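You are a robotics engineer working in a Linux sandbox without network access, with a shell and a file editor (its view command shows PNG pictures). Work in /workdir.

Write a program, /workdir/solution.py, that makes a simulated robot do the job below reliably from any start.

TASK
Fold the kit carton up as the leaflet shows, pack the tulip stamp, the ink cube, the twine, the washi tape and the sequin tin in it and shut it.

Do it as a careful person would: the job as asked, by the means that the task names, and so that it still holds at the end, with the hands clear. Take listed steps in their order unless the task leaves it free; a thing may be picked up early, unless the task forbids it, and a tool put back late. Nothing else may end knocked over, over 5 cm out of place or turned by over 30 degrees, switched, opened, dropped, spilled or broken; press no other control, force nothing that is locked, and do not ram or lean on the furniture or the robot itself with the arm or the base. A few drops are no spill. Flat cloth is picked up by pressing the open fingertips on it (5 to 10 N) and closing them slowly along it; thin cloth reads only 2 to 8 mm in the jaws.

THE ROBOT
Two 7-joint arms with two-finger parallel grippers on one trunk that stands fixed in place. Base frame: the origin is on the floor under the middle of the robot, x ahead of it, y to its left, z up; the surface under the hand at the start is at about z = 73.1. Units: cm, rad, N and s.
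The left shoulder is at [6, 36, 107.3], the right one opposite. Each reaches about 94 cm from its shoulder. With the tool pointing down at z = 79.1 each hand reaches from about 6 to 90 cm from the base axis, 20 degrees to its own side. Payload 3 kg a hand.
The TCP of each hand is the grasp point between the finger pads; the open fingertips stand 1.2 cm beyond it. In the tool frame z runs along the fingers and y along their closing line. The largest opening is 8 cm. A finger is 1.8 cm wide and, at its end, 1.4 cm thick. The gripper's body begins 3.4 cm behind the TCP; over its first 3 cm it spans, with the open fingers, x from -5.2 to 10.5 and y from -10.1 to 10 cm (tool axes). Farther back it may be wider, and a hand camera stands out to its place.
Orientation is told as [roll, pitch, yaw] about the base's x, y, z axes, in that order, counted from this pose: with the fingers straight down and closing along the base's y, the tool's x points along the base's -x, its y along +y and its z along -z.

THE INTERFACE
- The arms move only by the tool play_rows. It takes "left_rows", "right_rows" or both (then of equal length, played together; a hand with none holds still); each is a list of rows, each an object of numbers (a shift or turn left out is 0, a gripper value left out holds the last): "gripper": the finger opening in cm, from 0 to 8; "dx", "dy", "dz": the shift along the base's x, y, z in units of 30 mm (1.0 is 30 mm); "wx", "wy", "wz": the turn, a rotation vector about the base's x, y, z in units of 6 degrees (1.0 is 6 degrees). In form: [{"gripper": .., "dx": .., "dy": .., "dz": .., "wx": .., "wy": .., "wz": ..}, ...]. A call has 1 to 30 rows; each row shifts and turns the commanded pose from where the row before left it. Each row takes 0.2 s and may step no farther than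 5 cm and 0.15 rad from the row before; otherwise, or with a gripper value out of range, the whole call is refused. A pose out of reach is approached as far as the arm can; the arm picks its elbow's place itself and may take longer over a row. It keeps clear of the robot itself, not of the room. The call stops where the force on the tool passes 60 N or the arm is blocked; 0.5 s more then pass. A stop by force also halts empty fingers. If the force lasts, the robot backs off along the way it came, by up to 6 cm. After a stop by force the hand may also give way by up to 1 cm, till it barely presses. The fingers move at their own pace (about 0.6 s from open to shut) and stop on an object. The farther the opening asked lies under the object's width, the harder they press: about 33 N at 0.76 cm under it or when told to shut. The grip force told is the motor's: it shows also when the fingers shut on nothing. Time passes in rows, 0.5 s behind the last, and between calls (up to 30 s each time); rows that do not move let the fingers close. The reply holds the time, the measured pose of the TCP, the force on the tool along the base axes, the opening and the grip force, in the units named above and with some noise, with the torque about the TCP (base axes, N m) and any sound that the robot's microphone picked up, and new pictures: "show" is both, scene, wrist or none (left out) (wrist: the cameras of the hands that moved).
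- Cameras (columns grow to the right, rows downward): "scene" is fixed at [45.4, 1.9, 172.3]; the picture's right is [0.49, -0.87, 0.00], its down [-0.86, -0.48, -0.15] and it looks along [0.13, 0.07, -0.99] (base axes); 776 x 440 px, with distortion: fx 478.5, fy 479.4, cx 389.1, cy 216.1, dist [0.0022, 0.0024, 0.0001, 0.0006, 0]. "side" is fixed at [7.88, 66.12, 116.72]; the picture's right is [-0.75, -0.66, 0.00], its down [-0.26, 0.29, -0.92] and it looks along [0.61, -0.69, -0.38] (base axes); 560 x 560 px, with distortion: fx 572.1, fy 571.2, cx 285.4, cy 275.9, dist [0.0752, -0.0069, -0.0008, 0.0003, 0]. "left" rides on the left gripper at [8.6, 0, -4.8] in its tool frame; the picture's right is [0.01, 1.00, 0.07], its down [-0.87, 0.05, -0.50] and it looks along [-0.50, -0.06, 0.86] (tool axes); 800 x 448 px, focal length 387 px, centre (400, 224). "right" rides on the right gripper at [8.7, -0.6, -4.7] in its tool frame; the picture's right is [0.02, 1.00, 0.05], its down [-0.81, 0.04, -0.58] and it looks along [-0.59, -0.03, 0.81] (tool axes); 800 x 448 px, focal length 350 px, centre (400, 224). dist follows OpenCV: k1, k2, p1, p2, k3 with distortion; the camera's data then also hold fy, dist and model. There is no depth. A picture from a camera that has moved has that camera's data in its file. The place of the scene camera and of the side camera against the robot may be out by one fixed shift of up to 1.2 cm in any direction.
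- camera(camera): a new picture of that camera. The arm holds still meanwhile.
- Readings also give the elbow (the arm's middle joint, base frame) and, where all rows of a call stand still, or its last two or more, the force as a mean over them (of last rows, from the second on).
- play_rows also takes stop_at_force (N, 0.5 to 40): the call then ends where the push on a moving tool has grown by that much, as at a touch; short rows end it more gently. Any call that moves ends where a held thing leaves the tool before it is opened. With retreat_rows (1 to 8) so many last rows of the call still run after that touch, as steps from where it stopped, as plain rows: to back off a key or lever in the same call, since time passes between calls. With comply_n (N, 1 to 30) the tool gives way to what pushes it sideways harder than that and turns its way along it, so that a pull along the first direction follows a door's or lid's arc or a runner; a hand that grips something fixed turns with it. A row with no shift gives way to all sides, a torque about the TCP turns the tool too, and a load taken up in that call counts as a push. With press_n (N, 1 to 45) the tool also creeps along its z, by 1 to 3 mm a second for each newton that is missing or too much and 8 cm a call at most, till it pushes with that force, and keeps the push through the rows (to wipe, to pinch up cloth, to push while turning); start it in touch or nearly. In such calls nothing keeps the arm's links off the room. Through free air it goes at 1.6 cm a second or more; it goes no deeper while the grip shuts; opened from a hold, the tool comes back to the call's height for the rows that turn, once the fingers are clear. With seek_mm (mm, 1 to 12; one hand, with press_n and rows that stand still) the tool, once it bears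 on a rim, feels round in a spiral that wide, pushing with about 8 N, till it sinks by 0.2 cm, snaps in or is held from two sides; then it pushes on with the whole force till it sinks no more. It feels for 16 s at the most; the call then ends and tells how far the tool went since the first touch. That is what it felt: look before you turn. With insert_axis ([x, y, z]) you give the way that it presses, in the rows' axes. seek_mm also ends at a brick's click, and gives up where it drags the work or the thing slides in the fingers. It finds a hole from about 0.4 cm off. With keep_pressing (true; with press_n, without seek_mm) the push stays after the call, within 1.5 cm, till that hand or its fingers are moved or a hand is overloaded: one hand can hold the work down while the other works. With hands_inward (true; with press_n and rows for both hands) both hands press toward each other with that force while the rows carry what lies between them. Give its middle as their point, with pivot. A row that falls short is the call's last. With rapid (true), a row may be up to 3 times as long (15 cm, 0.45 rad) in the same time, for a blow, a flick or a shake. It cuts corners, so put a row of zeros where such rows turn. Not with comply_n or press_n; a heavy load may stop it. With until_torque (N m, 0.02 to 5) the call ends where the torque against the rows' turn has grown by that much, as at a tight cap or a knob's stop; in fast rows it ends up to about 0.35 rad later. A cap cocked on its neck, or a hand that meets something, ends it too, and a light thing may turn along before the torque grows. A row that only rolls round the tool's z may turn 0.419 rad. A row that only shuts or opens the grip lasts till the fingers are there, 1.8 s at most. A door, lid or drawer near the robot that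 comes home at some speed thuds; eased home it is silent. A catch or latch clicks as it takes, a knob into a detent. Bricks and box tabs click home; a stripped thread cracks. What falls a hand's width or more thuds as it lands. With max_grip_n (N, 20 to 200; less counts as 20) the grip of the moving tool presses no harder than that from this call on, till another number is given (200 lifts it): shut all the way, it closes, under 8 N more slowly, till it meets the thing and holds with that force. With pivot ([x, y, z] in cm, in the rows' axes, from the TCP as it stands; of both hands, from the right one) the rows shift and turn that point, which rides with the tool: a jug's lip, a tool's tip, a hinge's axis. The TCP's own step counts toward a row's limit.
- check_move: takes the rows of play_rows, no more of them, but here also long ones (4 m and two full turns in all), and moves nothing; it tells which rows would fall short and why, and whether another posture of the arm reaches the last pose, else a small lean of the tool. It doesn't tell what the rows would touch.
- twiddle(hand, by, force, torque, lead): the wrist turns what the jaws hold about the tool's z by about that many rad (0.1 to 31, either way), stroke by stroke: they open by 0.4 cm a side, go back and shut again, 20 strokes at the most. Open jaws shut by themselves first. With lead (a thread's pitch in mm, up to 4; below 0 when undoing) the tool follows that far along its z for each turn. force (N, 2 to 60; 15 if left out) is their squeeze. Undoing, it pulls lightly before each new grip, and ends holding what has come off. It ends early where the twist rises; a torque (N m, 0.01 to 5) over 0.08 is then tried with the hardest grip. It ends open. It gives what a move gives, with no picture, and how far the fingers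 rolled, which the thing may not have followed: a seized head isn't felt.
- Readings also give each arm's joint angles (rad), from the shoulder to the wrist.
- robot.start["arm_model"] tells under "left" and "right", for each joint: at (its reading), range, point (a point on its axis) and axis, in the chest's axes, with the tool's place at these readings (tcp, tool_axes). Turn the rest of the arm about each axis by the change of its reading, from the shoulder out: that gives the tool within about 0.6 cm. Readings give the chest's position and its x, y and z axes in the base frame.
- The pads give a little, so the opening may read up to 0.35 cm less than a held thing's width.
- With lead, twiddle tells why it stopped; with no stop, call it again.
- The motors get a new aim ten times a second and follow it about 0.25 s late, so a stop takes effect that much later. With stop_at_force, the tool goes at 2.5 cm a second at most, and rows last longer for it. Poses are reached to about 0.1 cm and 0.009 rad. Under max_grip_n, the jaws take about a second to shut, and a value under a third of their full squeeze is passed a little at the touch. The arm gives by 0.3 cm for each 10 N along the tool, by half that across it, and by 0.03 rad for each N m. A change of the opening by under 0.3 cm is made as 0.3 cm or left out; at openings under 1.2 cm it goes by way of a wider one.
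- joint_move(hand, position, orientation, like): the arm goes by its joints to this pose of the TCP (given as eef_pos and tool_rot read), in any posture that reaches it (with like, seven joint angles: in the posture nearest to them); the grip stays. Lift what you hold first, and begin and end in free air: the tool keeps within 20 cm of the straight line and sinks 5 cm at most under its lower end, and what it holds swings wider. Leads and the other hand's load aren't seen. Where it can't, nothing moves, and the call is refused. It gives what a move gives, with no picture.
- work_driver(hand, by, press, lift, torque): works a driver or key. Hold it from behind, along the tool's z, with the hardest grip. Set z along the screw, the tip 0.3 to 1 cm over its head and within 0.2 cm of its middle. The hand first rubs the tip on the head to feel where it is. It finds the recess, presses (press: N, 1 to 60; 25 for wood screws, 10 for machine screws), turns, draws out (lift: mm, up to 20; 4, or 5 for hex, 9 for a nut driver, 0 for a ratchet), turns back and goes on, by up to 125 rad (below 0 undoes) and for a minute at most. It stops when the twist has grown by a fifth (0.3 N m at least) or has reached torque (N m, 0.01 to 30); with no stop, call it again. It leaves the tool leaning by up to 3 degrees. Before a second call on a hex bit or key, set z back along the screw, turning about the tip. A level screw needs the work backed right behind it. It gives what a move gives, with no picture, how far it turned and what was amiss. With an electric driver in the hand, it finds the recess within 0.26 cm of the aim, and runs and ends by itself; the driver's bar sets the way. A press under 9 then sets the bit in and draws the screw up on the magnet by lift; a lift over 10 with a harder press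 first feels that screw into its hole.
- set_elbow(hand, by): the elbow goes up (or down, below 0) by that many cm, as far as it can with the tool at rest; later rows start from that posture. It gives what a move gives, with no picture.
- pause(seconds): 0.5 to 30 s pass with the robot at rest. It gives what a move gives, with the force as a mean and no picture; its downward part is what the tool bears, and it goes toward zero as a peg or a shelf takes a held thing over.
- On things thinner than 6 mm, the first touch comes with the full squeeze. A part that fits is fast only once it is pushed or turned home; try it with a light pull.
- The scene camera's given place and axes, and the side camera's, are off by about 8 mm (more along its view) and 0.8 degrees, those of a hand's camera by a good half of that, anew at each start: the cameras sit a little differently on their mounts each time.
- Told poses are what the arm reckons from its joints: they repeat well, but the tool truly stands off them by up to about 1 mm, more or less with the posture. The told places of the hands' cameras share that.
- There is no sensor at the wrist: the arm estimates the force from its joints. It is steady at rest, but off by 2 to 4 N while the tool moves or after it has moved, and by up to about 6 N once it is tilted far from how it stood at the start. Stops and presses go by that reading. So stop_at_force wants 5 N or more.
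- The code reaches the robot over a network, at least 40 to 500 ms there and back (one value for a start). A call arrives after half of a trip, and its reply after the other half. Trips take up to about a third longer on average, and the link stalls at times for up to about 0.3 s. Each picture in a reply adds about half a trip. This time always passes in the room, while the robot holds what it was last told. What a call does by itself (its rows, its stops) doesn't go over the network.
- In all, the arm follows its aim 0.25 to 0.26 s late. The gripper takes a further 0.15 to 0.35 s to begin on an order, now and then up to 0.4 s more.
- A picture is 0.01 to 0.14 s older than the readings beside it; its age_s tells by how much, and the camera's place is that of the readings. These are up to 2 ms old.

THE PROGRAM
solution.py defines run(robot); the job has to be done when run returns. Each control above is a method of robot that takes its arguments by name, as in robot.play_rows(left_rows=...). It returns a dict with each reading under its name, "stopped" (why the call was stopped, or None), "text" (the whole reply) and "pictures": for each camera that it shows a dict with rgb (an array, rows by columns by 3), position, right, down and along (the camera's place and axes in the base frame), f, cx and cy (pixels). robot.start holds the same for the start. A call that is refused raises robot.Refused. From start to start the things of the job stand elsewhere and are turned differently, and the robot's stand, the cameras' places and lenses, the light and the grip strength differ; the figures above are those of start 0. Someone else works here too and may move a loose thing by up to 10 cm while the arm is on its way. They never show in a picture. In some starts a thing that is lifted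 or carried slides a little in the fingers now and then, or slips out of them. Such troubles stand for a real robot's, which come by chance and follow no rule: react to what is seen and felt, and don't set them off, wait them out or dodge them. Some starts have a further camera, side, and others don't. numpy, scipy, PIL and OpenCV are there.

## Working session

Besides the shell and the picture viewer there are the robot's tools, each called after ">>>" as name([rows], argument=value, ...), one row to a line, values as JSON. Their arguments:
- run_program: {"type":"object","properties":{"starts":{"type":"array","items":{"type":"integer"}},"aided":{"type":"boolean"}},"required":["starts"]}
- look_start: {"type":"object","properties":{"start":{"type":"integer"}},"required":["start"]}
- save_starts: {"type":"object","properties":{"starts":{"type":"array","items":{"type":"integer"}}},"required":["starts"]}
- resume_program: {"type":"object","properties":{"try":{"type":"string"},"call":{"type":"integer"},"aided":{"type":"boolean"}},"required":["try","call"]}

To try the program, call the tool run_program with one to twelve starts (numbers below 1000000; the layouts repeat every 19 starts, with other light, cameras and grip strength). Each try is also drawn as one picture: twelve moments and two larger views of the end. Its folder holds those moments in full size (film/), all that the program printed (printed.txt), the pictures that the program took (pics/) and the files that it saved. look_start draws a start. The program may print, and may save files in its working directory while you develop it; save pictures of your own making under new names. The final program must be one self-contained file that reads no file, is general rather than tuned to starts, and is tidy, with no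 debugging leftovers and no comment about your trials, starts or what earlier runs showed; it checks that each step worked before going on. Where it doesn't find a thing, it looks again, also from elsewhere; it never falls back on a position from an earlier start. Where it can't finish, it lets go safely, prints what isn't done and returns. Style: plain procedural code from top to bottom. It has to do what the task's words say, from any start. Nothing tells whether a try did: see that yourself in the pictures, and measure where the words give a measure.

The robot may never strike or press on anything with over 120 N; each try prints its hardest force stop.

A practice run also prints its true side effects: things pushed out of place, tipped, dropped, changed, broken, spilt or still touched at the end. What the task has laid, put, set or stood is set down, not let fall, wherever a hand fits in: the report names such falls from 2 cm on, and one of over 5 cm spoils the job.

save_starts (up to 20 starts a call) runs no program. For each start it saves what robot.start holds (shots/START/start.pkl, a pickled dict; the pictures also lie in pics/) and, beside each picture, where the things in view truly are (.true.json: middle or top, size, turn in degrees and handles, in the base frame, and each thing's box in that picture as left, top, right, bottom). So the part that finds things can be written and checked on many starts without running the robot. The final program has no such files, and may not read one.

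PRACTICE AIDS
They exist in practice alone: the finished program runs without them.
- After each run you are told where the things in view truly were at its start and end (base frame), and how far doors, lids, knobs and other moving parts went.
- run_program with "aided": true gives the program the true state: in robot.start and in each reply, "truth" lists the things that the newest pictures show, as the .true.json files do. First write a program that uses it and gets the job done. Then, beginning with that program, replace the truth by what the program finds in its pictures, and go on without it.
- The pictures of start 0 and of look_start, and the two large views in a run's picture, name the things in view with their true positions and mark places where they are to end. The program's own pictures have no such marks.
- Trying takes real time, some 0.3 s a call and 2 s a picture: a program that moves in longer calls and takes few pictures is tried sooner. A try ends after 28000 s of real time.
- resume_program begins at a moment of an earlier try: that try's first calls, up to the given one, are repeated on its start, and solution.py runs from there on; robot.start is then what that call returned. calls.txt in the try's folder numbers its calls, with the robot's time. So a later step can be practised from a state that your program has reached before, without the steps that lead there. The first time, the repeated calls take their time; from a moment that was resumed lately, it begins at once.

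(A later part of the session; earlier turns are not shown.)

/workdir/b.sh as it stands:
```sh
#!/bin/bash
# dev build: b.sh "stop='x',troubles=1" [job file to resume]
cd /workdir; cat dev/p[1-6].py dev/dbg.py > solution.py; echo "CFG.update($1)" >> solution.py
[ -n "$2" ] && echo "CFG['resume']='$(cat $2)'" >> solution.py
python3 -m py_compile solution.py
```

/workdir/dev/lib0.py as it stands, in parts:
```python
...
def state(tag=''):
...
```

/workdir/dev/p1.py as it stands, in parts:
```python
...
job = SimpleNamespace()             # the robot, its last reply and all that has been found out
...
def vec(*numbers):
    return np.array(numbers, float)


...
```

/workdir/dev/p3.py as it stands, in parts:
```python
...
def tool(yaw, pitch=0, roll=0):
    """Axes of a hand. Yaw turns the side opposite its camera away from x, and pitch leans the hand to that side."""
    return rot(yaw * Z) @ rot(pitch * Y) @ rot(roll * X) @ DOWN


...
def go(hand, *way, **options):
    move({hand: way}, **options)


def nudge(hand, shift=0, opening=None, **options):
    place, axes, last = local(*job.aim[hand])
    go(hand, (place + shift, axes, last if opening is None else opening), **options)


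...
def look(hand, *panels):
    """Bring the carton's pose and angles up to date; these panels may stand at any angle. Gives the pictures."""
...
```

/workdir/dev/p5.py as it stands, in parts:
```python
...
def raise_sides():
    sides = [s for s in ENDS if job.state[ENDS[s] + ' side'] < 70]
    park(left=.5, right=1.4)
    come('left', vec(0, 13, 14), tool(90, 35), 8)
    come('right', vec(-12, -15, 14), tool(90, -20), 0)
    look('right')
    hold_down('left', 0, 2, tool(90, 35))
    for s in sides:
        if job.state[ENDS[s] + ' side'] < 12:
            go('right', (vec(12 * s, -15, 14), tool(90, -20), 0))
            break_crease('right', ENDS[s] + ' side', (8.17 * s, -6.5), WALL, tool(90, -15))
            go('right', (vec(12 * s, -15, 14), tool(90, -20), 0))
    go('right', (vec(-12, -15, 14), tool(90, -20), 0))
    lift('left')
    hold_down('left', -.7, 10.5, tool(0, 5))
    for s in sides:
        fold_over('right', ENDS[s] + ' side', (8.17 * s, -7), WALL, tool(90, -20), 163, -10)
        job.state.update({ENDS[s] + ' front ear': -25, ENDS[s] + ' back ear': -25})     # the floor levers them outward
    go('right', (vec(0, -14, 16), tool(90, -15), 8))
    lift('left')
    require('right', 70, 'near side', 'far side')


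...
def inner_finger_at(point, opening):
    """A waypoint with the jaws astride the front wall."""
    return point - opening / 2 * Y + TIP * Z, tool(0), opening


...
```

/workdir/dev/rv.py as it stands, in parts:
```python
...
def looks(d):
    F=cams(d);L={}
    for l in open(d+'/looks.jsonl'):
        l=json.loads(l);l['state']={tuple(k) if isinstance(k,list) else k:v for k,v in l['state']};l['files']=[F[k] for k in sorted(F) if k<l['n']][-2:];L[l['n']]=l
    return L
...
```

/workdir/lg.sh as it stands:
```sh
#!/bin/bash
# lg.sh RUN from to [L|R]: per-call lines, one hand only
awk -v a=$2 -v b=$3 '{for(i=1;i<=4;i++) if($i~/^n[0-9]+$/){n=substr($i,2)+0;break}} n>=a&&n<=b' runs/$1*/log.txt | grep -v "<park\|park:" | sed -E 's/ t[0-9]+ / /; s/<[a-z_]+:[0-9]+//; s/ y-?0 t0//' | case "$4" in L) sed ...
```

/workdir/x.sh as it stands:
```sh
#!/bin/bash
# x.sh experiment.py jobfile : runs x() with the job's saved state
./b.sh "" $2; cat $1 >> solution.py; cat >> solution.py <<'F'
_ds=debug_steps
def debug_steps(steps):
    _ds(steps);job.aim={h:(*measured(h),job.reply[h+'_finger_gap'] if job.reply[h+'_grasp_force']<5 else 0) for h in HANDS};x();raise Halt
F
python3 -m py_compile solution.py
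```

View /workdir/v/o.png

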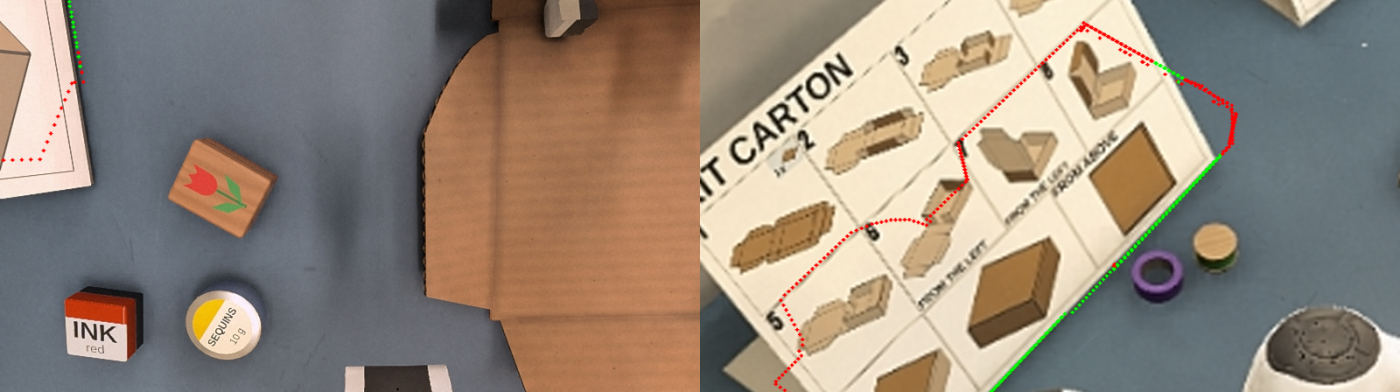

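```bash
cd /workdir && ./lg.sh 062_start86 476 481 L | cut -c1-170; echo; ./lg.sh 062_start84 44 60 L | cut -c1-170; echo; ./lg.sh 062_start85 515 535 L| cut -c1-170; echo; ./lg.sh 062_start88 78 86 | cut -c1-190; echo;  ./lg.sh 062_start88 296 356 R | cut -c1-170
```

```text
found n476 tulip stamp left yaw-60 lean0 tuli:0.92/0.05
  n477 travel:529 L[-20.29,32.24,6.04] F[1,1,-2] g6.55 C[-37.0,13.8,0.2] y1 t0
  n478 pick_up:730 L[-20.24,32.22,2.06] F[-0,1,-2] g6.55 C[-37.0,13.8,0.2] y1 t0
  n479 pick_up:732 L[-20.24,32.21,2.08] F[0,2,-2] g4.33 C[-37.0,13.8,0.2] y1 t0
  n480 lift:501 L[-20.31,32.24,8.68] F[1,1,-2] g3.74 C[-37.0,13.8,0.2] y1 t0 tuli[75.2,5.0,1.2]t1 STOP:row 7 (left hand): the held thing left the tool; the commanded pose
TROUBLE n480 stopped in row 7 (left hand): the held thing left the tool; the commanded pose is now the measured one

found n44 tulip stamp left yaw-90 lean0 tuli:0.68/0.07
  n45 travel:529 L[7.57,32.62,6.01] F[-1,0,-1] g6.6 C[0.1,0.1,0.1]
  n46 pick_up:730 L[7.52,32.62,2.04] F[0,1,0] g6.6 C[0.1,0.1,0.1]
  n47 pick_up:732 L[7.51,32.61,2.03] F[0,1,0] g4.39 C[0.1,0.1,0.1]
  n48 lift:501 L[7.50,32.67,8.71] F[-0,-2,-2] g4.39 C[0.1,0.1,0.1] tuli[64.5,25.0,7.9]t4
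  n49 travel:529 L[16.67,36.30,8.22] F[1,-0,-1] g3.64 C[0.1,0.1,0.1] tuli[73.2,27.4,1.0]t2 STOP:row 20 (left hand): the held thing left the tool; the commanded pose is no
TROUBLE n49 stopped in row 20 (left hand): the held thing left the tool; the commanded pose is now the measured one
  n50 dwell:430 L[16.67,36.30,8.21] F[-0,-1,-1] g0.0 C[0.1,0.1,0.1]
  n51 let_go:1372 L[16.67,36.30,8.21] F[0,-1,-1] g1.0 C[0.1,0.1,0.1]
  n52 lift:501 L[16.68,36.30,17.99] F[-0,1,0] g1.0 C[0.1,0.1,0.1]
  n53 lift:501 L[16.73,36.31,22.03] F[-1,1,-2] g1.0 C[0.1,0.1,0.1]
STEP 1 lay_out n55 at 55.45,-7.46,357.14,73.97
  n57 travel:529 L[-12.87,15.63,15.36] F[-1,0,-0] g0.0 C[0.1,0.1,0.1]
  n58 travel:529 L[-12.88,15.64,15.37] F[-0,-0,-1] g0.0 C[0.1,0.1,0.1]
look n60 lay_out seen141 err[-0.14,-0.02] y0.1

found n515 tulip stamp left yaw-180 lean20 tuli:0.91/0.05 twin:0.92/0.10 sequ:0.71/0.66
  n516 lift:501 L[25.83,30.06,15.95] F[2,2,0] g8.01 C[0.1,0.1,0.1]
  n517 travel:529 L[30.16,30.21,5.91] F[2,0,-0] g5.81 C[0.1,0.1,0.1]
  n518 pick_up:730 L[30.18,30.20,1.97] F[2,1,2] g5.81 C[-0.1,-0.5,0.1] y1 t0 ink [59.3,-10.9,1.2]t0
  n519 pick_up:732 L[30.18,30.19,1.97] F[2,1,2] g3.57 C[-0.1,-0.5,0.1] y1 t0
  n520 lift:501 L[30.13,30.25,13.83] F[3,-0,1] g2.45 C[-0.1,-0.5,0.1] y1 t0 tuli[88.6,20.7,1.0]t0 STOP:row 9 (left hand): the held thing left the tool; the commanded pose
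TROUBLE n520 stopped in row 9 (left hand): the held thing left the tool; the commanded pose is now the measured one
  n521 dwell:430 L[30.11,30.25,13.80] F[3,-0,1] g0.0 C[-0.1,-0.5,0.1] y1 t0
  n522 let_go:1372 L[30.11,30.25,13.79] F[3,-0,1] g1.01 C[-0.1,-0.5,0.1] y1 t0
  n523 lift:501 L[30.12,30.20,18.01] F[3,0,2] g1.01 C[-0.1,-0.5,0.1] y1 t0
  n524 lift:501 L[30.15,30.24,22.00] F[3,0,3] g1.01 C[-0.1,-0.5,0.1] y1 t0
STEP 11 pack n527 at 59.01,-10.68,0.04,72.74
look n530 pack seen260 err[-0.06,-0.13] y-0.3
  n531 travel:529 L[22.12,33.80,21.93] F[1,1,2] g8.01 C[0.1,0.1,0.1]
  n532 travel:529 L[26.36,30.70,13.15] F[3,1,2] g8.01 C[0.1,0.1,0.1]
found n533 tulip stamp left yaw-180 lean20 tuli:0.86/0.04 twin:0.92/0.20 sequ:0.69/0.76
  n534 lift:501 L[26.37,30.73,15.91] F[2,1,2] g8.01 C[0.1,0.1,0.1]
  n535 travel:529 L[29.57,31.82,15.89] F[2,1,1] g5.81 C[0.1,0.1,0.1]

  n79 travel:529 L[-13.92,59.99,32.42] F[-0,0,1] g7.95 R[21.09,-14.76,14.04] F[-0,1,-2] g8.0 C[0.0,-0.0,0.2]
found n80 ink cube right yaw45 lean0 ink :0.94/0.18 sequ:0.59/26.55
  n81 travel:529 L[-13.92,59.99,32.42] F[0,0,1] g7.95 R[20.99,-14.66,6.05] F[-1,-1,-0] g5.8 C[0.0,-0.0,0.2] ink [63.0,-27.4,1.0]t0
  n82 pick_up:730 L[-13.92,59.98,32.42] F[-0,0,1] g7.95 R[21.02,-14.65,2.08] F[-1,0,-0] g5.8 C[0.0,-0.0,0.2]
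  n83 pick_up:732 L[-13.92,59.98,32.42] F[-0,0,1] g7.95 R[21.02,-14.65,2.09] F[-0,0,-0] g0.0 C[0.0,-0.0,0.2]
TROUBLE n83 the ink cube was not gripped
  n84 dwell:430 L[-13.92,59.98,32.42] F[-0,0,1] g7.95 R[21.02,-14.65,2.09] F[-1,0,-0] g0.0 C[0.0,-0.0,0.2]
  n85 let_go:1372 L[-13.92,59.98,32.42] F[-0,0,1] g7.95 R[21.02,-14.65,2.09] F[-1,0,-0] g1.0 C[0.0,-0.0,0.2]
  n86 lift:501 L[-13.93,59.99,32.42] F[0,-0,1] g7.95 R[20.99,-14.66,18.08] F[-0,-0,-1] g1.0 C[0.0,-0.0,0.2]

  n296 hold_down:950 R[0.02,-17.92,16.00] F[0,1,0] g5.97 C[0.1,-0.2,0.2]
look n298 lock_front seen202 err[0.04,0.16] y-0.2 !top=19/9
  n299 roll_inner_wall:1137 R[0.13,-20.95,13.03] F[-1,2,-1] g5.97 C[-0.0,-0.2,0.2]
  n300 roll_inner_wall:1138 R[0.05,-10.98,10.33] F[-1,-2,0] g5.97 C[-0.0,-0.2,0.2] fro=89 top=12 inn=26 tab[-5.60,10.05]
  n301 roll_inner_wall:1138 R[0.03,-8.26,6.77] F[1,-1,4] g5.97 C[-0.0,-0.2,0.2] nfe=93 ffe=94 fro=91 top=52 inn=42 tab[-2.95,5.15]
  n302 roll_inner_wall:1140 R[0.04,-8.02,4.72] F[-1,-1,5] g5.97 C[-0.0,-0.2,0.2] top=64 inn=61 tab[-3.85,2.51]
  n303 roll_inner_wall:1141 R[0.02,-7.11,4.71] F[-0,-1,3] g4.0 C[-0.0,-0.2,0.2] ffe=92 top=69 inn=57 tab[-3.93,2.50]
  n304 lock_front:1159 R[0.05,-7.50,2.64] F[-2,2,3] g3.15 C[-0.0,-0.2,0.2] nfe=90 ffe=90 fro=88 top=93 inn=59 tab[-5.63,0.73]
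  n305 lock_front:1164 R[0.07,-8.38,2.87] F[3,-0,-2] g1.02 C[-0.0,-0.2,0.3] y0 t1 top=70 inn=108 tab[-7.89,0.33]
  n306 lock_front:1165 R[0.03,-8.62,2.62] F[1,7,1] g1.4 C[0.1,-0.2,0.2] tab[-7.90,0.33]
  n307 lock_front:1166 R[0.08,-8.55,2.20] F[-7,1,25] g1.35 C[0.1,-0.2,0.2] tab[-7.90,0.32]
  n308 lock_front:1167 R[0.01,-8.60,2.45] F[0,0,-1] g1.65 C[0.1,-0.2,0.2] tab[-7.89,0.32]
  n309 lock_front:1164 R[0.02,-8.41,2.79] F[-1,-2,-2] g1.0 C[0.1,-0.2,0.3] y0 t1 tab[-7.94,0.33]
  n310 lock_front:1165 R[0.03,-8.66,2.56] F[1,9,-1] g1.4 C[0.1,-0.3,0.2] tab[-7.93,0.32]
  n311 lock_front:1166 R[0.12,-8.62,2.22] F[-9,1,33] g1.32 C[0.1,-0.3,0.2] tab[-7.93,0.32]
  n312 lock_front:1167 R[0.03,-8.53,2.37] F[-0,0,-1] g1.62 C[0.1,-0.3,0.2] tab[-7.92,0.32]
  n313 lock_front:1164 R[0.02,-8.47,2.79] F[-2,-3,-2] g0.93 C[0.1,-0.2,0.4] y0 t1 inn=110 tab[-8.07,0.32]
  n314 lock_front:1165 R[0.03,-8.59,2.53] F[-1,3,1] g1.27 C[0.1,-0.2,0.2] tab[-7.93,0.32]
  n315 lock_front:1166 R[0.04,-8.50,2.22] F[-13,-4,35] g1.23 C[0.1,-0.2,0.2] fro=90 inn=108 tab[-7.89,0.32]
  n316 lock_front:1167 R[0.03,-8.56,2.44] F[-0,-1,-2] g1.62 C[0.1,-0.2,0.2] tab[-7.88,0.32]
  n317 lock_front:1164 R[0.04,-8.42,2.79] F[2,-2,-3] g1.0 C[0.1,-0.2,0.4] y0 t1 tab[-7.93,0.33]
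  n318 lock_front:1165 R[0.02,-8.52,2.68] F[-0,6,3] g1.38 C[0.1,-0.2,0.2] inn=107 tab[-7.75,0.33]
  n319 lock_front:1166 R[0.13,-8.46,2.25] F[-13,-2,45] g1.32 C[0.1,-0.2,0.2] tab[-7.75,0.33]
  n320 lock_front:1167 R[-0.00,-8.55,2.45] F[-1,2,-2] g1.62 C[0.1,-0.2,0.2] tab[-7.69,0.34]
TROUBLE n320 the tabs did not click
  n321 dwell:430 R[-0.00,-8.56,2.45] F[-1,2,-2] g1.62 C[0.1,-0.2,0.2]
  n322 let_go:1372 R[-0.01,-8.51,2.45] F[-2,2,-1] g2.65 C[0.1,-0.2,0.2] inn=100
  n323 lift:501 R[0.07,-8.50,2.39] F[-1,0,-2] g2.65 C[-0.0,-1.0,0.2] ns=90 fs=90 fro=88 inn=91
  n324 lift:501 R[0.08,-8.53,17.99] F[-1,1,-1] g2.67 C[0.0,-2.2,12.5] y0 t22 top=66 inn=89
  n325 lift:501 R[0.08,-8.53,17.96] F[-1,0,-1] g2.67 C[0.0,-2.2,12.4] y0 t23
  n327 lift:501 R[0.05,-8.55,22.03] F[0,-0,-1] g2.67 C[0.0,-2.6,15.8] y0 t28
STEP 6 lock_front n329 at 51.95,-1.24,357.84,73.52
  n330 travel:529 R[-10.01,-51.02,32.54] F[-1,0,-1] g8.0 C[-0.0,-3.6,0.2]
  n331 travel:529 R[-0.04,-17.81,16.07] F[-0,1,0] g6.0 C[-0.0,-3.6,0.2] ffe=88 fro=51 top=48 inn=65
look n333 lock_front seen175 err[-0.02,0.12] y-0.5 ns=92 top=52 inn=59
  n334 hold_down:949 R[0.07,-14.38,16.07] F[-1,1,0] g6.0 C[0.0,-0.1,0.2]
  n335 hold_down:950 R[-0.00,-14.39,16.10] F[-1,1,0] g6.0 C[0.2,-0.2,0.2]
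look n337 lock_front seen168 err[-0.01,0.08] y-0.4
  n338 roll_inner_wall:1143 R[-0.15,-8.78,12.32] F[-0,-1,-2] g8.0 C[0.1,-0.1,0.2] tab[-6.81,6.21]
  n339 roll_inner_wall:1144 R[-0.13,-6.77,5.79] F[2,-0,-1] g4.05 C[0.1,0.0,0.3] y0 t1 nfe=92 ffe=90 fro=89 top=50 tab[-3.59,3.61]
  n340 roll_inner_wall:1144 R[-0.14,-7.00,4.74] F[-1,-0,2] g4.05 C[0.1,0.0,0.2] fro=87 top=56 inn=72 tab[-4.22,2.68]
  n341 lock_front:1159 R[-0.11,-7.39,2.67] F[-1,3,0] g3.2 C[0.1,0.0,0.2] nfe=89 top=67 inn=86 tab[-5.82,1.01]
  n342 lock_front:1164 R[-0.13,-8.22,2.97] F[-1,1,-2] g0.95 C[0.1,0.0,0.4] y0 t1 fro=90 top=70 inn=110 tab[-8.06,0.32]
  n343 lock_front:1165 R[-0.05,-8.49,2.67] F[-0,7,-1] g1.3 C[0.2,-0.1,0.2] tab[-7.94,0.33]
  n344 lock_front:1166 R[-0.03,-8.45,2.24] F[-6,2,20] g1.27 C[0.2,-0.1,0.2] tab[-7.95,0.32]
  n345 lock_front:1167 R[-0.12,-8.47,2.55] F[1,1,-2] g1.57 C[0.2,-0.1,0.3] y0 t1 inn=107 tab[-7.76,0.33]
  n346 lock_front:1164 R[-0.15,-8.29,2.86] F[-2,-2,-1] g1.02 C[0.2,-0.1,0.4] y0 t1 inn=109 tab[-7.89,0.33]
  n347 lock_front:1165 R[-0.12,-8.56,2.74] F[-2,7,2] g1.4 C[0.2,-0.1,0.2] tab[-7.92,0.33]
  n348 lock_front:1166 R[-0.01,-8.55,2.23] F[-10,2,31] g1.38 C[0.2,-0.1,0.2] tab[-7.92,0.32]
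  n349 lock_front:1167 R[-0.15,-8.49,2.54] F[-1,0,-2] g1.68 C[0.2,-0.1,0.2] tab[-7.91,0.33]
  n350 lock_front:1164 R[-0.17,-8.36,2.79] F[-0,-1,-1] g0.9 C[0.2,-0.1,0.4] y0 t1 tab[-8.07,0.30] STOP:row 10 (right hand): the held thing left the tool; the commanded po
  n351 lock_front:1164 R[-0.06,-8.40,2.78] F[-2,0,-1] g0.93 C[0.3,-0.1,0.4] y0 t1 tab[-8.07,0.31]
  n352 lock_front:1165 R[0.09,-8.66,2.49] F[-0,2,-0] g1.25 C[0.3,-0.2,0.2] top=71 tab[-8.06,0.30]
  n353 lock_front:1166 R[0.09,-8.57,2.00] F[-7,0,30] g1.23 C[0.3,-0.2,0.2] top=90 inn=90 tab[-7.98,0.09]heard: click, click
  n354 lock_front:1167 R[-0.02,-8.65,2.41] F[0,0,-1] g1.62 C[0.3,-0.2,0.2] tab[-7.95,0.10]
  n355 free_tray:1196 R[0.03,-8.65,2.45] F[0,0,-1] g5.03 C[0.3,-0.2,0.2] tab[-7.95,0.10]
  n356 free_tray:1197 R[0.02,-8.41,1.99] F[-11,-9,32] g5.03 C[0.3,-0.2,0.2] tab[-7.95,0.08]
```

```bash
cd /workdir && python3 - <<'F'
import json
last={}
for l in open('runs/062_start68/looks.jsonl'):
    l=json.loads(l);t=l['truth'].get('model window wall')
    if t and (t['centre'],t['yaw'])!=last: last=(t['centre'],t['yaw']);print(l['n'],l['who'],last)
F
grep -n "lay_out:" runs/062_start68/log.txt | cut -c1-200
```

```text
136 lay_out ([67.7, -42.4, 79.2], -19.0)
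671 is_shut ([67.3, -43.6, 79.2], -17.0)
117:  n137 t379 lay_out:928 L[-12.95,15.73,2.30] F[1,-1,-1] g0.0 R[9.94,-15.53,2.55] F[2,3,0] g0.0 C[0.1,-0.1,0.2] y-0 t0
118:  n138 t382 lay_out:929 L[-12.01,15.23,1.36] F[0,-1,-1] g0.0 R[9.50,-14.96,1.56] F[2,3,0] g0.0 C[0.1,-0.1,0.2] y-0 t0
119:  n139 t387 lay_out:930 L[-23.26,20.07,1.36] F[-1,0,0] g0.0 R[6.89,-1.48,1.53] F[3,1,-2] g0.0 C[-6.6,9.8,0.2] y18 t0
120:  n140 t389 lay_out:933 L[-12.96,15.75,15.33] F[1,1,-0] g0.0 R[9.87,-15.54,15.55] F[3,0,-1] g0.0 C[0.4,0.0,0.2] y-1 t0
```

```bash
cd /workdir && for d in runs/05[5-9]* runs/062*; do grep -q "tab\[" $d/log.txt 2>/dev/null || continue; echo "== $d $(grep 'look.*lock_front' $d/log.txt | tail -1 | grep -o 'err.*' | cut -c1-26)"; grep "lock_front:" $d/log.txt | grep "tab\[-[78]" | grep -v free_tray | sed -E 's/.*R\[[^,]*,([^]]*)\] F\[[^,]*,([^]]*)\] (g[0-9.]+).*(tab.*)/\1 F\2 \3 \4/; s/ STOP.*/ S/; s/heard: click, click/CC/' | head -12 | paste - - - - | cut -c1-210; done
```

```text
== runs/055_start60 err[0.06,-0.05] y-0.0
-8.23,3.20 F4,1 g1.05 tab[-7.86,0.46]	-8.42,3.03 F3,0 g1.48 tab[-7.82,0.46]	-8.40,2.25 F0,19 g1.46 tab[-7.80,0.33]	-8.40,2.25 F0,19 g1.46 tab[-7.80,0.33]
-8.36,2.24 F-3,29 g1.44 tab[-7.80,0.32]	-8.35,2.24 F-2,29 g1.44 tab[-7.78,0.32]	-8.31,2.23 F-4,37 g1.44 tab[-7.77,0.32]	-8.30,2.23 F-4,37 g1.44 tab[-7.76,0.32]
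-8.29,2.23 F-6,44 g1.44 tab[-7.75,0.32]	-8.28,2.23 F-6,44 g1.44 tab[-7.74,0.32]	-8.57,2.53 F2,-0 g1.46 tab[-8.00,0.33]	
== runs/056_start60 err[0.08,-0.05] y-0.0
-8.26,2.92 F2,-0 g0.98 tab[-7.95,0.44]	-8.62,2.59 F7,-0 g1.34 tab[-8.06,0.43]	-8.63,2.35 F5,8 g1.32 tab[-8.05,0.42]	-8.63,2.34 F5,8 g1.32 tab[-8.06,0.41]
-8.59,2.16 F4,16 g1.27 tab[-8.04,0.21]CC	-8.54,2.51 F1,0 g1.3 tab[-8.02,0.21]	-8.59,2.55 F0,0 g5.0 tab[-7.95,0.22]	-8.52,16.17 F-1,1 g5.0 tab[-7.95,0.22]
== runs/057_start60 err[-0.05,-0.26] y0.1 !inn
-8.14,2.92 F6,1 g0.97 tab[-8.06,0.41]	-8.44,2.57 F10,-0 g1.34 tab[-8.06,0.40]	-8.43,2.15 F4,21 g1.26 tab[-8.06,0.20]CC	-8.52,2.42 F2,-1 g1.58 tab[-8.01,0.20]
-8.57,2.46 F-0,-0 g4.98 tab[-7.95,0.21]	-8.55,16.11 F-1,-0 g4.98 tab[-7.95,0.21]	-8.52,16.04 F-0,0 g4.98 tab[-7.95,0.21]	
== runs/058_start54 err[0.01,-0.02] y-0.4
-8.13,2.93 F2,-3 g1.13 tab[-7.74,0.50]	-8.52,2.56 F7,-1 g1.45 tab[-8.02,0.44]	-8.48,2.07 F3,19 g1.34 tab[-8.01,0.20]CC	-8.59,2.44 F-1,-1 g1.64 tab[-7.95,0.20]
-8.24,16.01 F-1,0 g5.04 tab[-7.95,0.12]			
== runs/058_start58 err[-0.06,-0.10] y0.3
-8.35,2.90 F4,0 g0.94 tab[-8.06,0.30]	-8.76,2.63 F7,0 g1.36 tab[-8.06,0.22]	-8.70,2.02 F4,17 g1.29 tab[-8.07,0.14]CC	-8.72,2.48 F1,-2 g1.61 tab[-7.95,0.14]
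-8.34,16.09 F-1,0 g5.0 tab[-7.95,0.11]			
== runs/058_start59 err[-0.25,-0.01] y0.6
-8.41,2.77 F7,-1 g0.94 tab[-8.06,0.32]	-8.65,2.60 F13,3 g1.33 tab[-8.07,0.31]	-8.58,2.09 F10,22 g1.27 tab[-8.07,0.21]CC	-8.74,2.34 F5,-1 g1.62 tab[-8.06,0.20]
-8.52,15.92 F-1,0 g4.99 tab[-7.95,0.11]			
== runs/059_start54 err[0.04,-0.06] y-0.2
-8.31,2.74 F-2,-1 g0.9 tab[-8.04,0.43] S	-8.31,2.95 F0,-0 g1.03 tab[-7.90,0.44]	-8.62,2.55 F4,0 g1.43 tab[-8.04,0.43]	-8.55,2.05 F1,20 g1.32 tab[-8.04,0.19]CC
-8.62,2.42 F-1,-3 g1.64 tab[-7.95,0.20]	-8.26,15.97 F-1,-1 g5.04 tab[-7.95,0.12]		
== runs/059_start76 err[0.18,-0.03] y-0.1
-8.30,2.82 F-1,-1 g0.9 tab[-8.07,0.39] S	-8.28,2.90 F4,-2 g0.9 tab[-8.07,0.39]	-8.55,2.55 F7,-2 g1.31 tab[-8.06,0.41]	-8.47,2.17 F4,21 g1.22 tab[-8.06,0.31]
-8.60,2.49 F2,2 g1.66 tab[-7.98,0.31]	-8.34,2.86 F1,-1 g0.92 tab[-8.07,0.32] S	-8.35,2.80 F1,0 g0.92 tab[-8.07,0.32]	-8.60,2.56 F11,-0 g1.38 tab[-8.06,0.35]
-8.52,2.06 F8,28 g1.27 tab[-8.07,0.20]CC	-8.62,2.39 F3,0 g1.59 tab[-7.99,0.19]	-8.23,15.94 F-1,-0 g4.99 tab[-7.95,0.12]	
== runs/059_start80 err[-0.08,0.06] y-0.0
-8.28,2.86 F4,1 g1.06 tab[-7.86,0.46]	-8.77,2.50 F6,0 g1.39 tab[-7.99,0.44]	-8.75,2.08 F0,22 g1.32 tab[-7.99,0.20]CC	-8.69,2.48 F1,1 g1.62 tab[-7.95,0.20]
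-8.32,16.05 F0,1 g5.02 tab[-7.95,0.12]			
== runs/059_start81 err[0.06,0.07] y0.5 !top=2
-8.29,2.93 F-1,1 g1.0 tab[-7.98,0.25]	-8.62,2.56 F6,-0 g1.36 tab[-8.06,0.21]	-8.55,2.14 F0,22 g1.32 tab[-8.01,0.10]CC	-8.50,2.51 F0,-0 g1.6 tab[-7.95,0.10]
-8.11,16.07 F-1,1 g5.0 tab[-7.95,0.10]			
== runs/059_start82 err[0.06,-0.03] y0.1
-8.32,2.90 F7,-1 g0.95 tab[-8.06,0.32]	-8.56,2.55 F12,-0 g1.36 tab[-8.06,0.33]	-8.52,2.14 F7,22 g1.26 tab[-8.07,0.21]	-8.66,2.45 F4,1 g1.6 tab[-8.06,0.21]CC
-8.47,16.04 F-1,2 g5.0 tab[-7.95,0.12]			
== runs/062_start68 err[-0.01,0.05] y-0.2
-8.47,2.97 F8,-2 g0.94 tab[-8.06,0.30]	-8.84,2.60 F11,-1 g1.33 tab[-8.06,0.24]	-8.80,2.05 F7,16 g1.3 tab[-8.07,0.13]CC	-8.89,2.49 F5,-1 g1.62 tab[-8.05,0.13]
-8.55,16.06 F1,-1 g5.03 tab[-7.95,0.11]			
== runs/062_start83 err[-0.16,-0.09] y-0.4
-8.30,2.90 F4,-3 g0.95 tab[-8.06,0.28]	-8.71,2.54 F7,-1 g1.33 tab[-8.06,0.23]	-8.67,2.01 F4,16 g1.29 tab[-8.06,0.10]CC	-8.70,2.50 F2,-3 g1.6 tab[-7.98,0.09]
-8.36,16.11 F-2,-2 g5.0 tab[-7.95,0.10]			
== runs/062_start84 err[-0.04,0.03] y-0.1
-8.13,2.99 F9,1 g1.39 tab[-7.35,0.35]	-8.73,2.57 F1,0 g1.21 tab[-7.95,0.22] S	-8.83,2.58 F3,1 g1.26 tab[-8.04,0.19]CC	-8.82,1.96 F0,19 g1.22 tab[-8.06,0.09]
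-8.66,2.43 F-0,0 g1.62 tab[-7.95,0.09]	-8.27,16.02 F-1,-0 g5.02 tab[-7.95,0.09]		
== runs/062_start85 err[0.02,0.04] y0.1
-8.33,2.90 F3,-1 g0.94 tab[-8.07,0.31]	-8.71,2.54 F5,-0 g1.29 tab[-8.07,0.29]	-8.72,2.03 F3,16 g1.26 tab[-8.06,0.19]CC	-8.67,2.54 F0,-2 g1.57 tab[-7.95,0.19]
-8.36,16.11 F-1,-0 g4.97 tab[-7.95,0.11]			
== runs/062_start86 err[0.02,-0.03] y0.1
-8.44,2.78 F7,-1 g1.01 tab[-7.93,0.32]	-8.87,2.53 F5,1 g1.41 tab[-8.07,0.26]	-8.82,2.03 F3,21 g1.36 tab[-8.06,0.10]CC	-8.93,2.39 F0,2 g1.68 tab[-8.04,0.10]
-8.58,16.00 F-1,0 g4.98 tab[-7.95,0.11]			
== runs/062_start88 err[-0.01,0.08] y-0.4
-8.38,2.87 F-0,-2 g1.02 tab[-7.89,0.33]	-8.62,2.62 F7,1 g1.4 tab[-7.90,0.33]	-8.55,2.20 F1,25 g1.35 tab[-7.90,0.32]	-8.60,2.45 F0,-1 g1.65 tab[-7.89,0.32]
-8.41,2.79 F-2,-2 g1.0 tab[-7.94,0.33]	-8.66,2.56 F9,-1 g1.4 tab[-7.93,0.32]	-8.62,2.22 F1,33 g1.32 tab[-7.93,0.32]	-8.53,2.37 F0,-1 g1.62 tab[-7.92,0.32]
-8.47,2.79 F-3,-2 g0.93 tab[-8.07,0.32]	-8.59,2.53 F3,1 g1.27 tab[-7.93,0.32]	-8.50,2.22 F-4,35 g1.23 tab[-7.89,0.32]	-8.56,2.44 F-1,-2 g1.62 tab[-7.88,0.32]
```

```bash
cd /workdir && ls runs/062_start88/job06*; cat > dev/x1.py <<'F'
def x():
    look('right')
    def lock_front():
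        squeeze = np.linspace((job.aim['right'][2], 1.2), (.9, 1.6), 7)
        go('right', *[inner_finger_at(vec(0, opening - 8.87, z), opening) for opening, z in squeeze], hold=0)
        nudge('right', opening=0, hold=5, max_grip_n=20)
        go('right', (vec(0,-8.6,2.4),tool(0),0), hold=2)
        go('right', (vec(0,-8.6,1.8),tool(0),0), step=.2, hold=2)
        go('right', (vec(0,-8.6,1.3),tool(0),0), step=.2, hold=2)
        go('right', (vec(0,-8.6,.9),tool(0),0), step=.2, hold=2)
        go('right', inner_finger_at(vec(0, -8.35, -.3), 1.25), step=.2, hold=5)
        go('right', inner_finger_at(vec(0, -7.87, 1.2), 1.6), step=.3, hold=2)
    lock_front()
F
python3 - <<'F'
import json
for l in open('/workdir/runs/062_start88/looks.jsonl'):
    l=json.loads(l)
    if l['n']==298:
        s={k:v for k,v in l['state'] if k in('x','y','yaw')};t=open('/workdir/dev/x1.py').read().replace("look('right')",f"job.state.update({s})");open('/workdir/dev/x1.py','w').write(t)
F
./x.sh dev/x1.py $(ls runs/062_start88/job06* | head -1)
```

```text
runs/062_start88/job06_290.b64
runs/062_start88/job06_329.b64
```

>>> resume_program(try="062_start88", call=303, aided=true)

```text
start 88: the program ran to its end; ended at 852 s after 8 calls; force stops 0; side effects: kit box back is still touched; kit box lid is still touched; picture: runs/063_start88/film.png
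truly, at the start (base frame, cm): kit carton middle [48.6, -9.0, 73.7], turned -5.0 degrees; tulip stamp middle [66.7, -0.7, 74.5], turned 62.0 degrees; kit carton inside top [48.6, -8.8, 73.8], turned -5.0 degrees; ink cube middle [68.5, -25.5, 74.5], turned -46.0 degrees; twine middle [73.1, -17.3, 74.6], turned 88.0 degrees; washi tape middle [78.7, -42.9, 74.4], turned -64.0 degrees; sequin tin middle [65.8, 10.1, 74.5], turned 70.0 degrees; model window wall middle [55.3, -47.5, 79.7], turned 16.0 degrees; model clock wall middle [59.9, -51.6, 79.7], turned 16.0 degrees; kit carton right front ear middle [58.4, -21.1, 73.7], turned to -0.0 degrees (shut 90.0, open 0.0); kit carton back wall middle [49.5, 2.2, 73.7], turned to -0.0 degrees (shut 90.0, open 0.0); kit carton inner wall middle [47.2, -25.9, 73.7], turned to 0.0 degrees (shut 90.0, open 0.0); kit carton lid middle [50.4, 12.9, 73.7], turned to 0.0 degrees (shut 90.0, open 0.0); kit carton wall top middle [47.5, -23.0, 73.7], turned to -0.0 degrees (shut 90.0, open 0.0); kit carton left back ear middle [38.9, 3.0, 73.7], turned to 0.0 degrees (shut 90.0, open 0.0); kit carton front wall middle [47.7, -20.2, 73.7], turned to -0.0 degrees (shut 90.0, open 0.0)
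truly, at the end (base frame, cm): kit carton middle [52.0, -1.4, 73.7], turned -2.0 degrees; tulip stamp middle [74.0, -2.0, 74.5], turned 0.0 degrees; kit carton inside top [52.0, -1.3, 73.9], turned -2.0 degrees; ink cube middle [67.1, -34.6, 74.5], turned -60.0 degrees; twine middle [73.1, -17.3, 74.6], turned 88.0 degrees; washi tape middle [78.7, -42.9, 74.4], turned -64.0 degrees; sequin tin middle [74.6, 8.0, 74.5], turned 100.0 degrees; kit carton front wall middle [51.7, -10.1, 76.3], turned to 89.5 degrees (shut 90.0, open 0.0); kit carton inner wall middle [51.7, -9.4, 76.3], turned to 88.1 degrees (shut 90.0, open 0.0); kit carton wall top middle [51.7, -9.8, 78.8], turned to 91.1 degrees (shut 90.0, open 0.0); kit carton lid middle [52.9, 20.5, 73.7], turned to 0.9 degrees (shut 90.0, open 0.0); kit carton left front ear middle [46.5, -9.6, 76.2], turned to 89.6 degrees (shut 90.0, open 0.0); kit carton right front ear middle [56.9, -10.0, 76.2], turned to 89.6 degrees (shut 90.0, open 0.0); kit carton back wall middle [52.5, 9.8, 73.7], turned to -1.1 degrees (shut 90.0, open 0.0); kit carton left lid wing middle [43.2, 21.2, 73.7], turned to 0.1 degrees (shut 90.0, open 0.0); kit carton right lid wing middle [62.5, 20.4, 73.7], turned to 0.1 degrees (shut 90.0, open 0.0)
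truly, parts that move: kit carton right front ear turns from 90 (shut) to 0 (open) degrees: -0 at the start, -60.8 to 149.1 on the way, 89.6 at the end; kit carton back wall turns from 90 (shut) to 0 (open) degrees: -0 at the start, -1.1 to 0.5 on the way, -1.1 at the end; kit carton inner wall turns from 90 (shut) to 0 (open) degrees: 0 at the start, 0 to 109.6 on the way, 88.1 at the end; kit carton lid turns from 90 (shut) to 0 (open) degrees: 0 at the start, 0 to 0.9 on the way, 0.9 at the end; kit carton wall top turns from 90 (shut) to 0 (open) degrees: -0 at the start, -0 to 97.4 on the way, 91.1 at the end; kit carton left back ear turns from 90 (shut) to 0 (open) degrees: 0 at the start, -64.4 to 150 on the way, 89.1 at the end; kit carton front wall turns from 90 (shut) to 0 (open) degrees: -0 at the start, -0 to 90.7 on the way, 89.5 at the end; kit carton right side turns from 90 (shut) to 0 (open) degrees: -0 at the start, -0 to 155.9 on the way, 84.9 at the end
```

```bash
cd /workdir && ./lg.sh 063_start88 0 999 R | cut -c1-170
```

```text
  n291 lock_front:1498 R[0.00,-8.40,2.65] F[2,2,-1] g1.05 C[0.1,-0.2,0.3] y0 t1 nfe=90 ffe=90 fro=90 top=70 inn=108 tab[-7.87,0.33]
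  n292 lock_front:1499 R[-0.03,-8.47,2.65] F[2,-2,-1] g0.93 C[0.1,-0.2,0.3] tab[-8.07,0.31]
  n293 lock_front:1500 R[-0.04,-8.49,2.50] F[1,-0,4] g0.93 C[0.1,-0.2,0.2] tab[-8.06,0.30]
  n294 lock_front:1501 R[-0.03,-8.49,2.46] F[-5,-3,17] g0.95 C[0.1,-0.2,0.2] top=75 inn=106 tab[-8.06,0.27]
  n295 lock_front:1502 R[0.03,-8.49,2.26] F[-6,-4,24] g0.95 C[0.1,-0.2,0.2] top=80 inn=100 tab[-8.07,0.20]heard: click, click
  n296 lock_front:1503 R[0.09,-8.51,2.13] F[-6,-5,32] g0.95 C[0.1,-0.2,0.2] tab[-8.07,0.19]
  n297 lock_front:1504 R[0.08,-8.50,2.00] F[-4,5,28] g1.25 C[0.1,-0.2,0.2] top=91 inn=88 tab[-7.95,0.09]
  n298 lock_front:1505 R[-0.05,-8.73,2.27] F[-1,0,-1] g1.65 C[0.1,-0.2,0.2] tab[-7.95,0.08]
```

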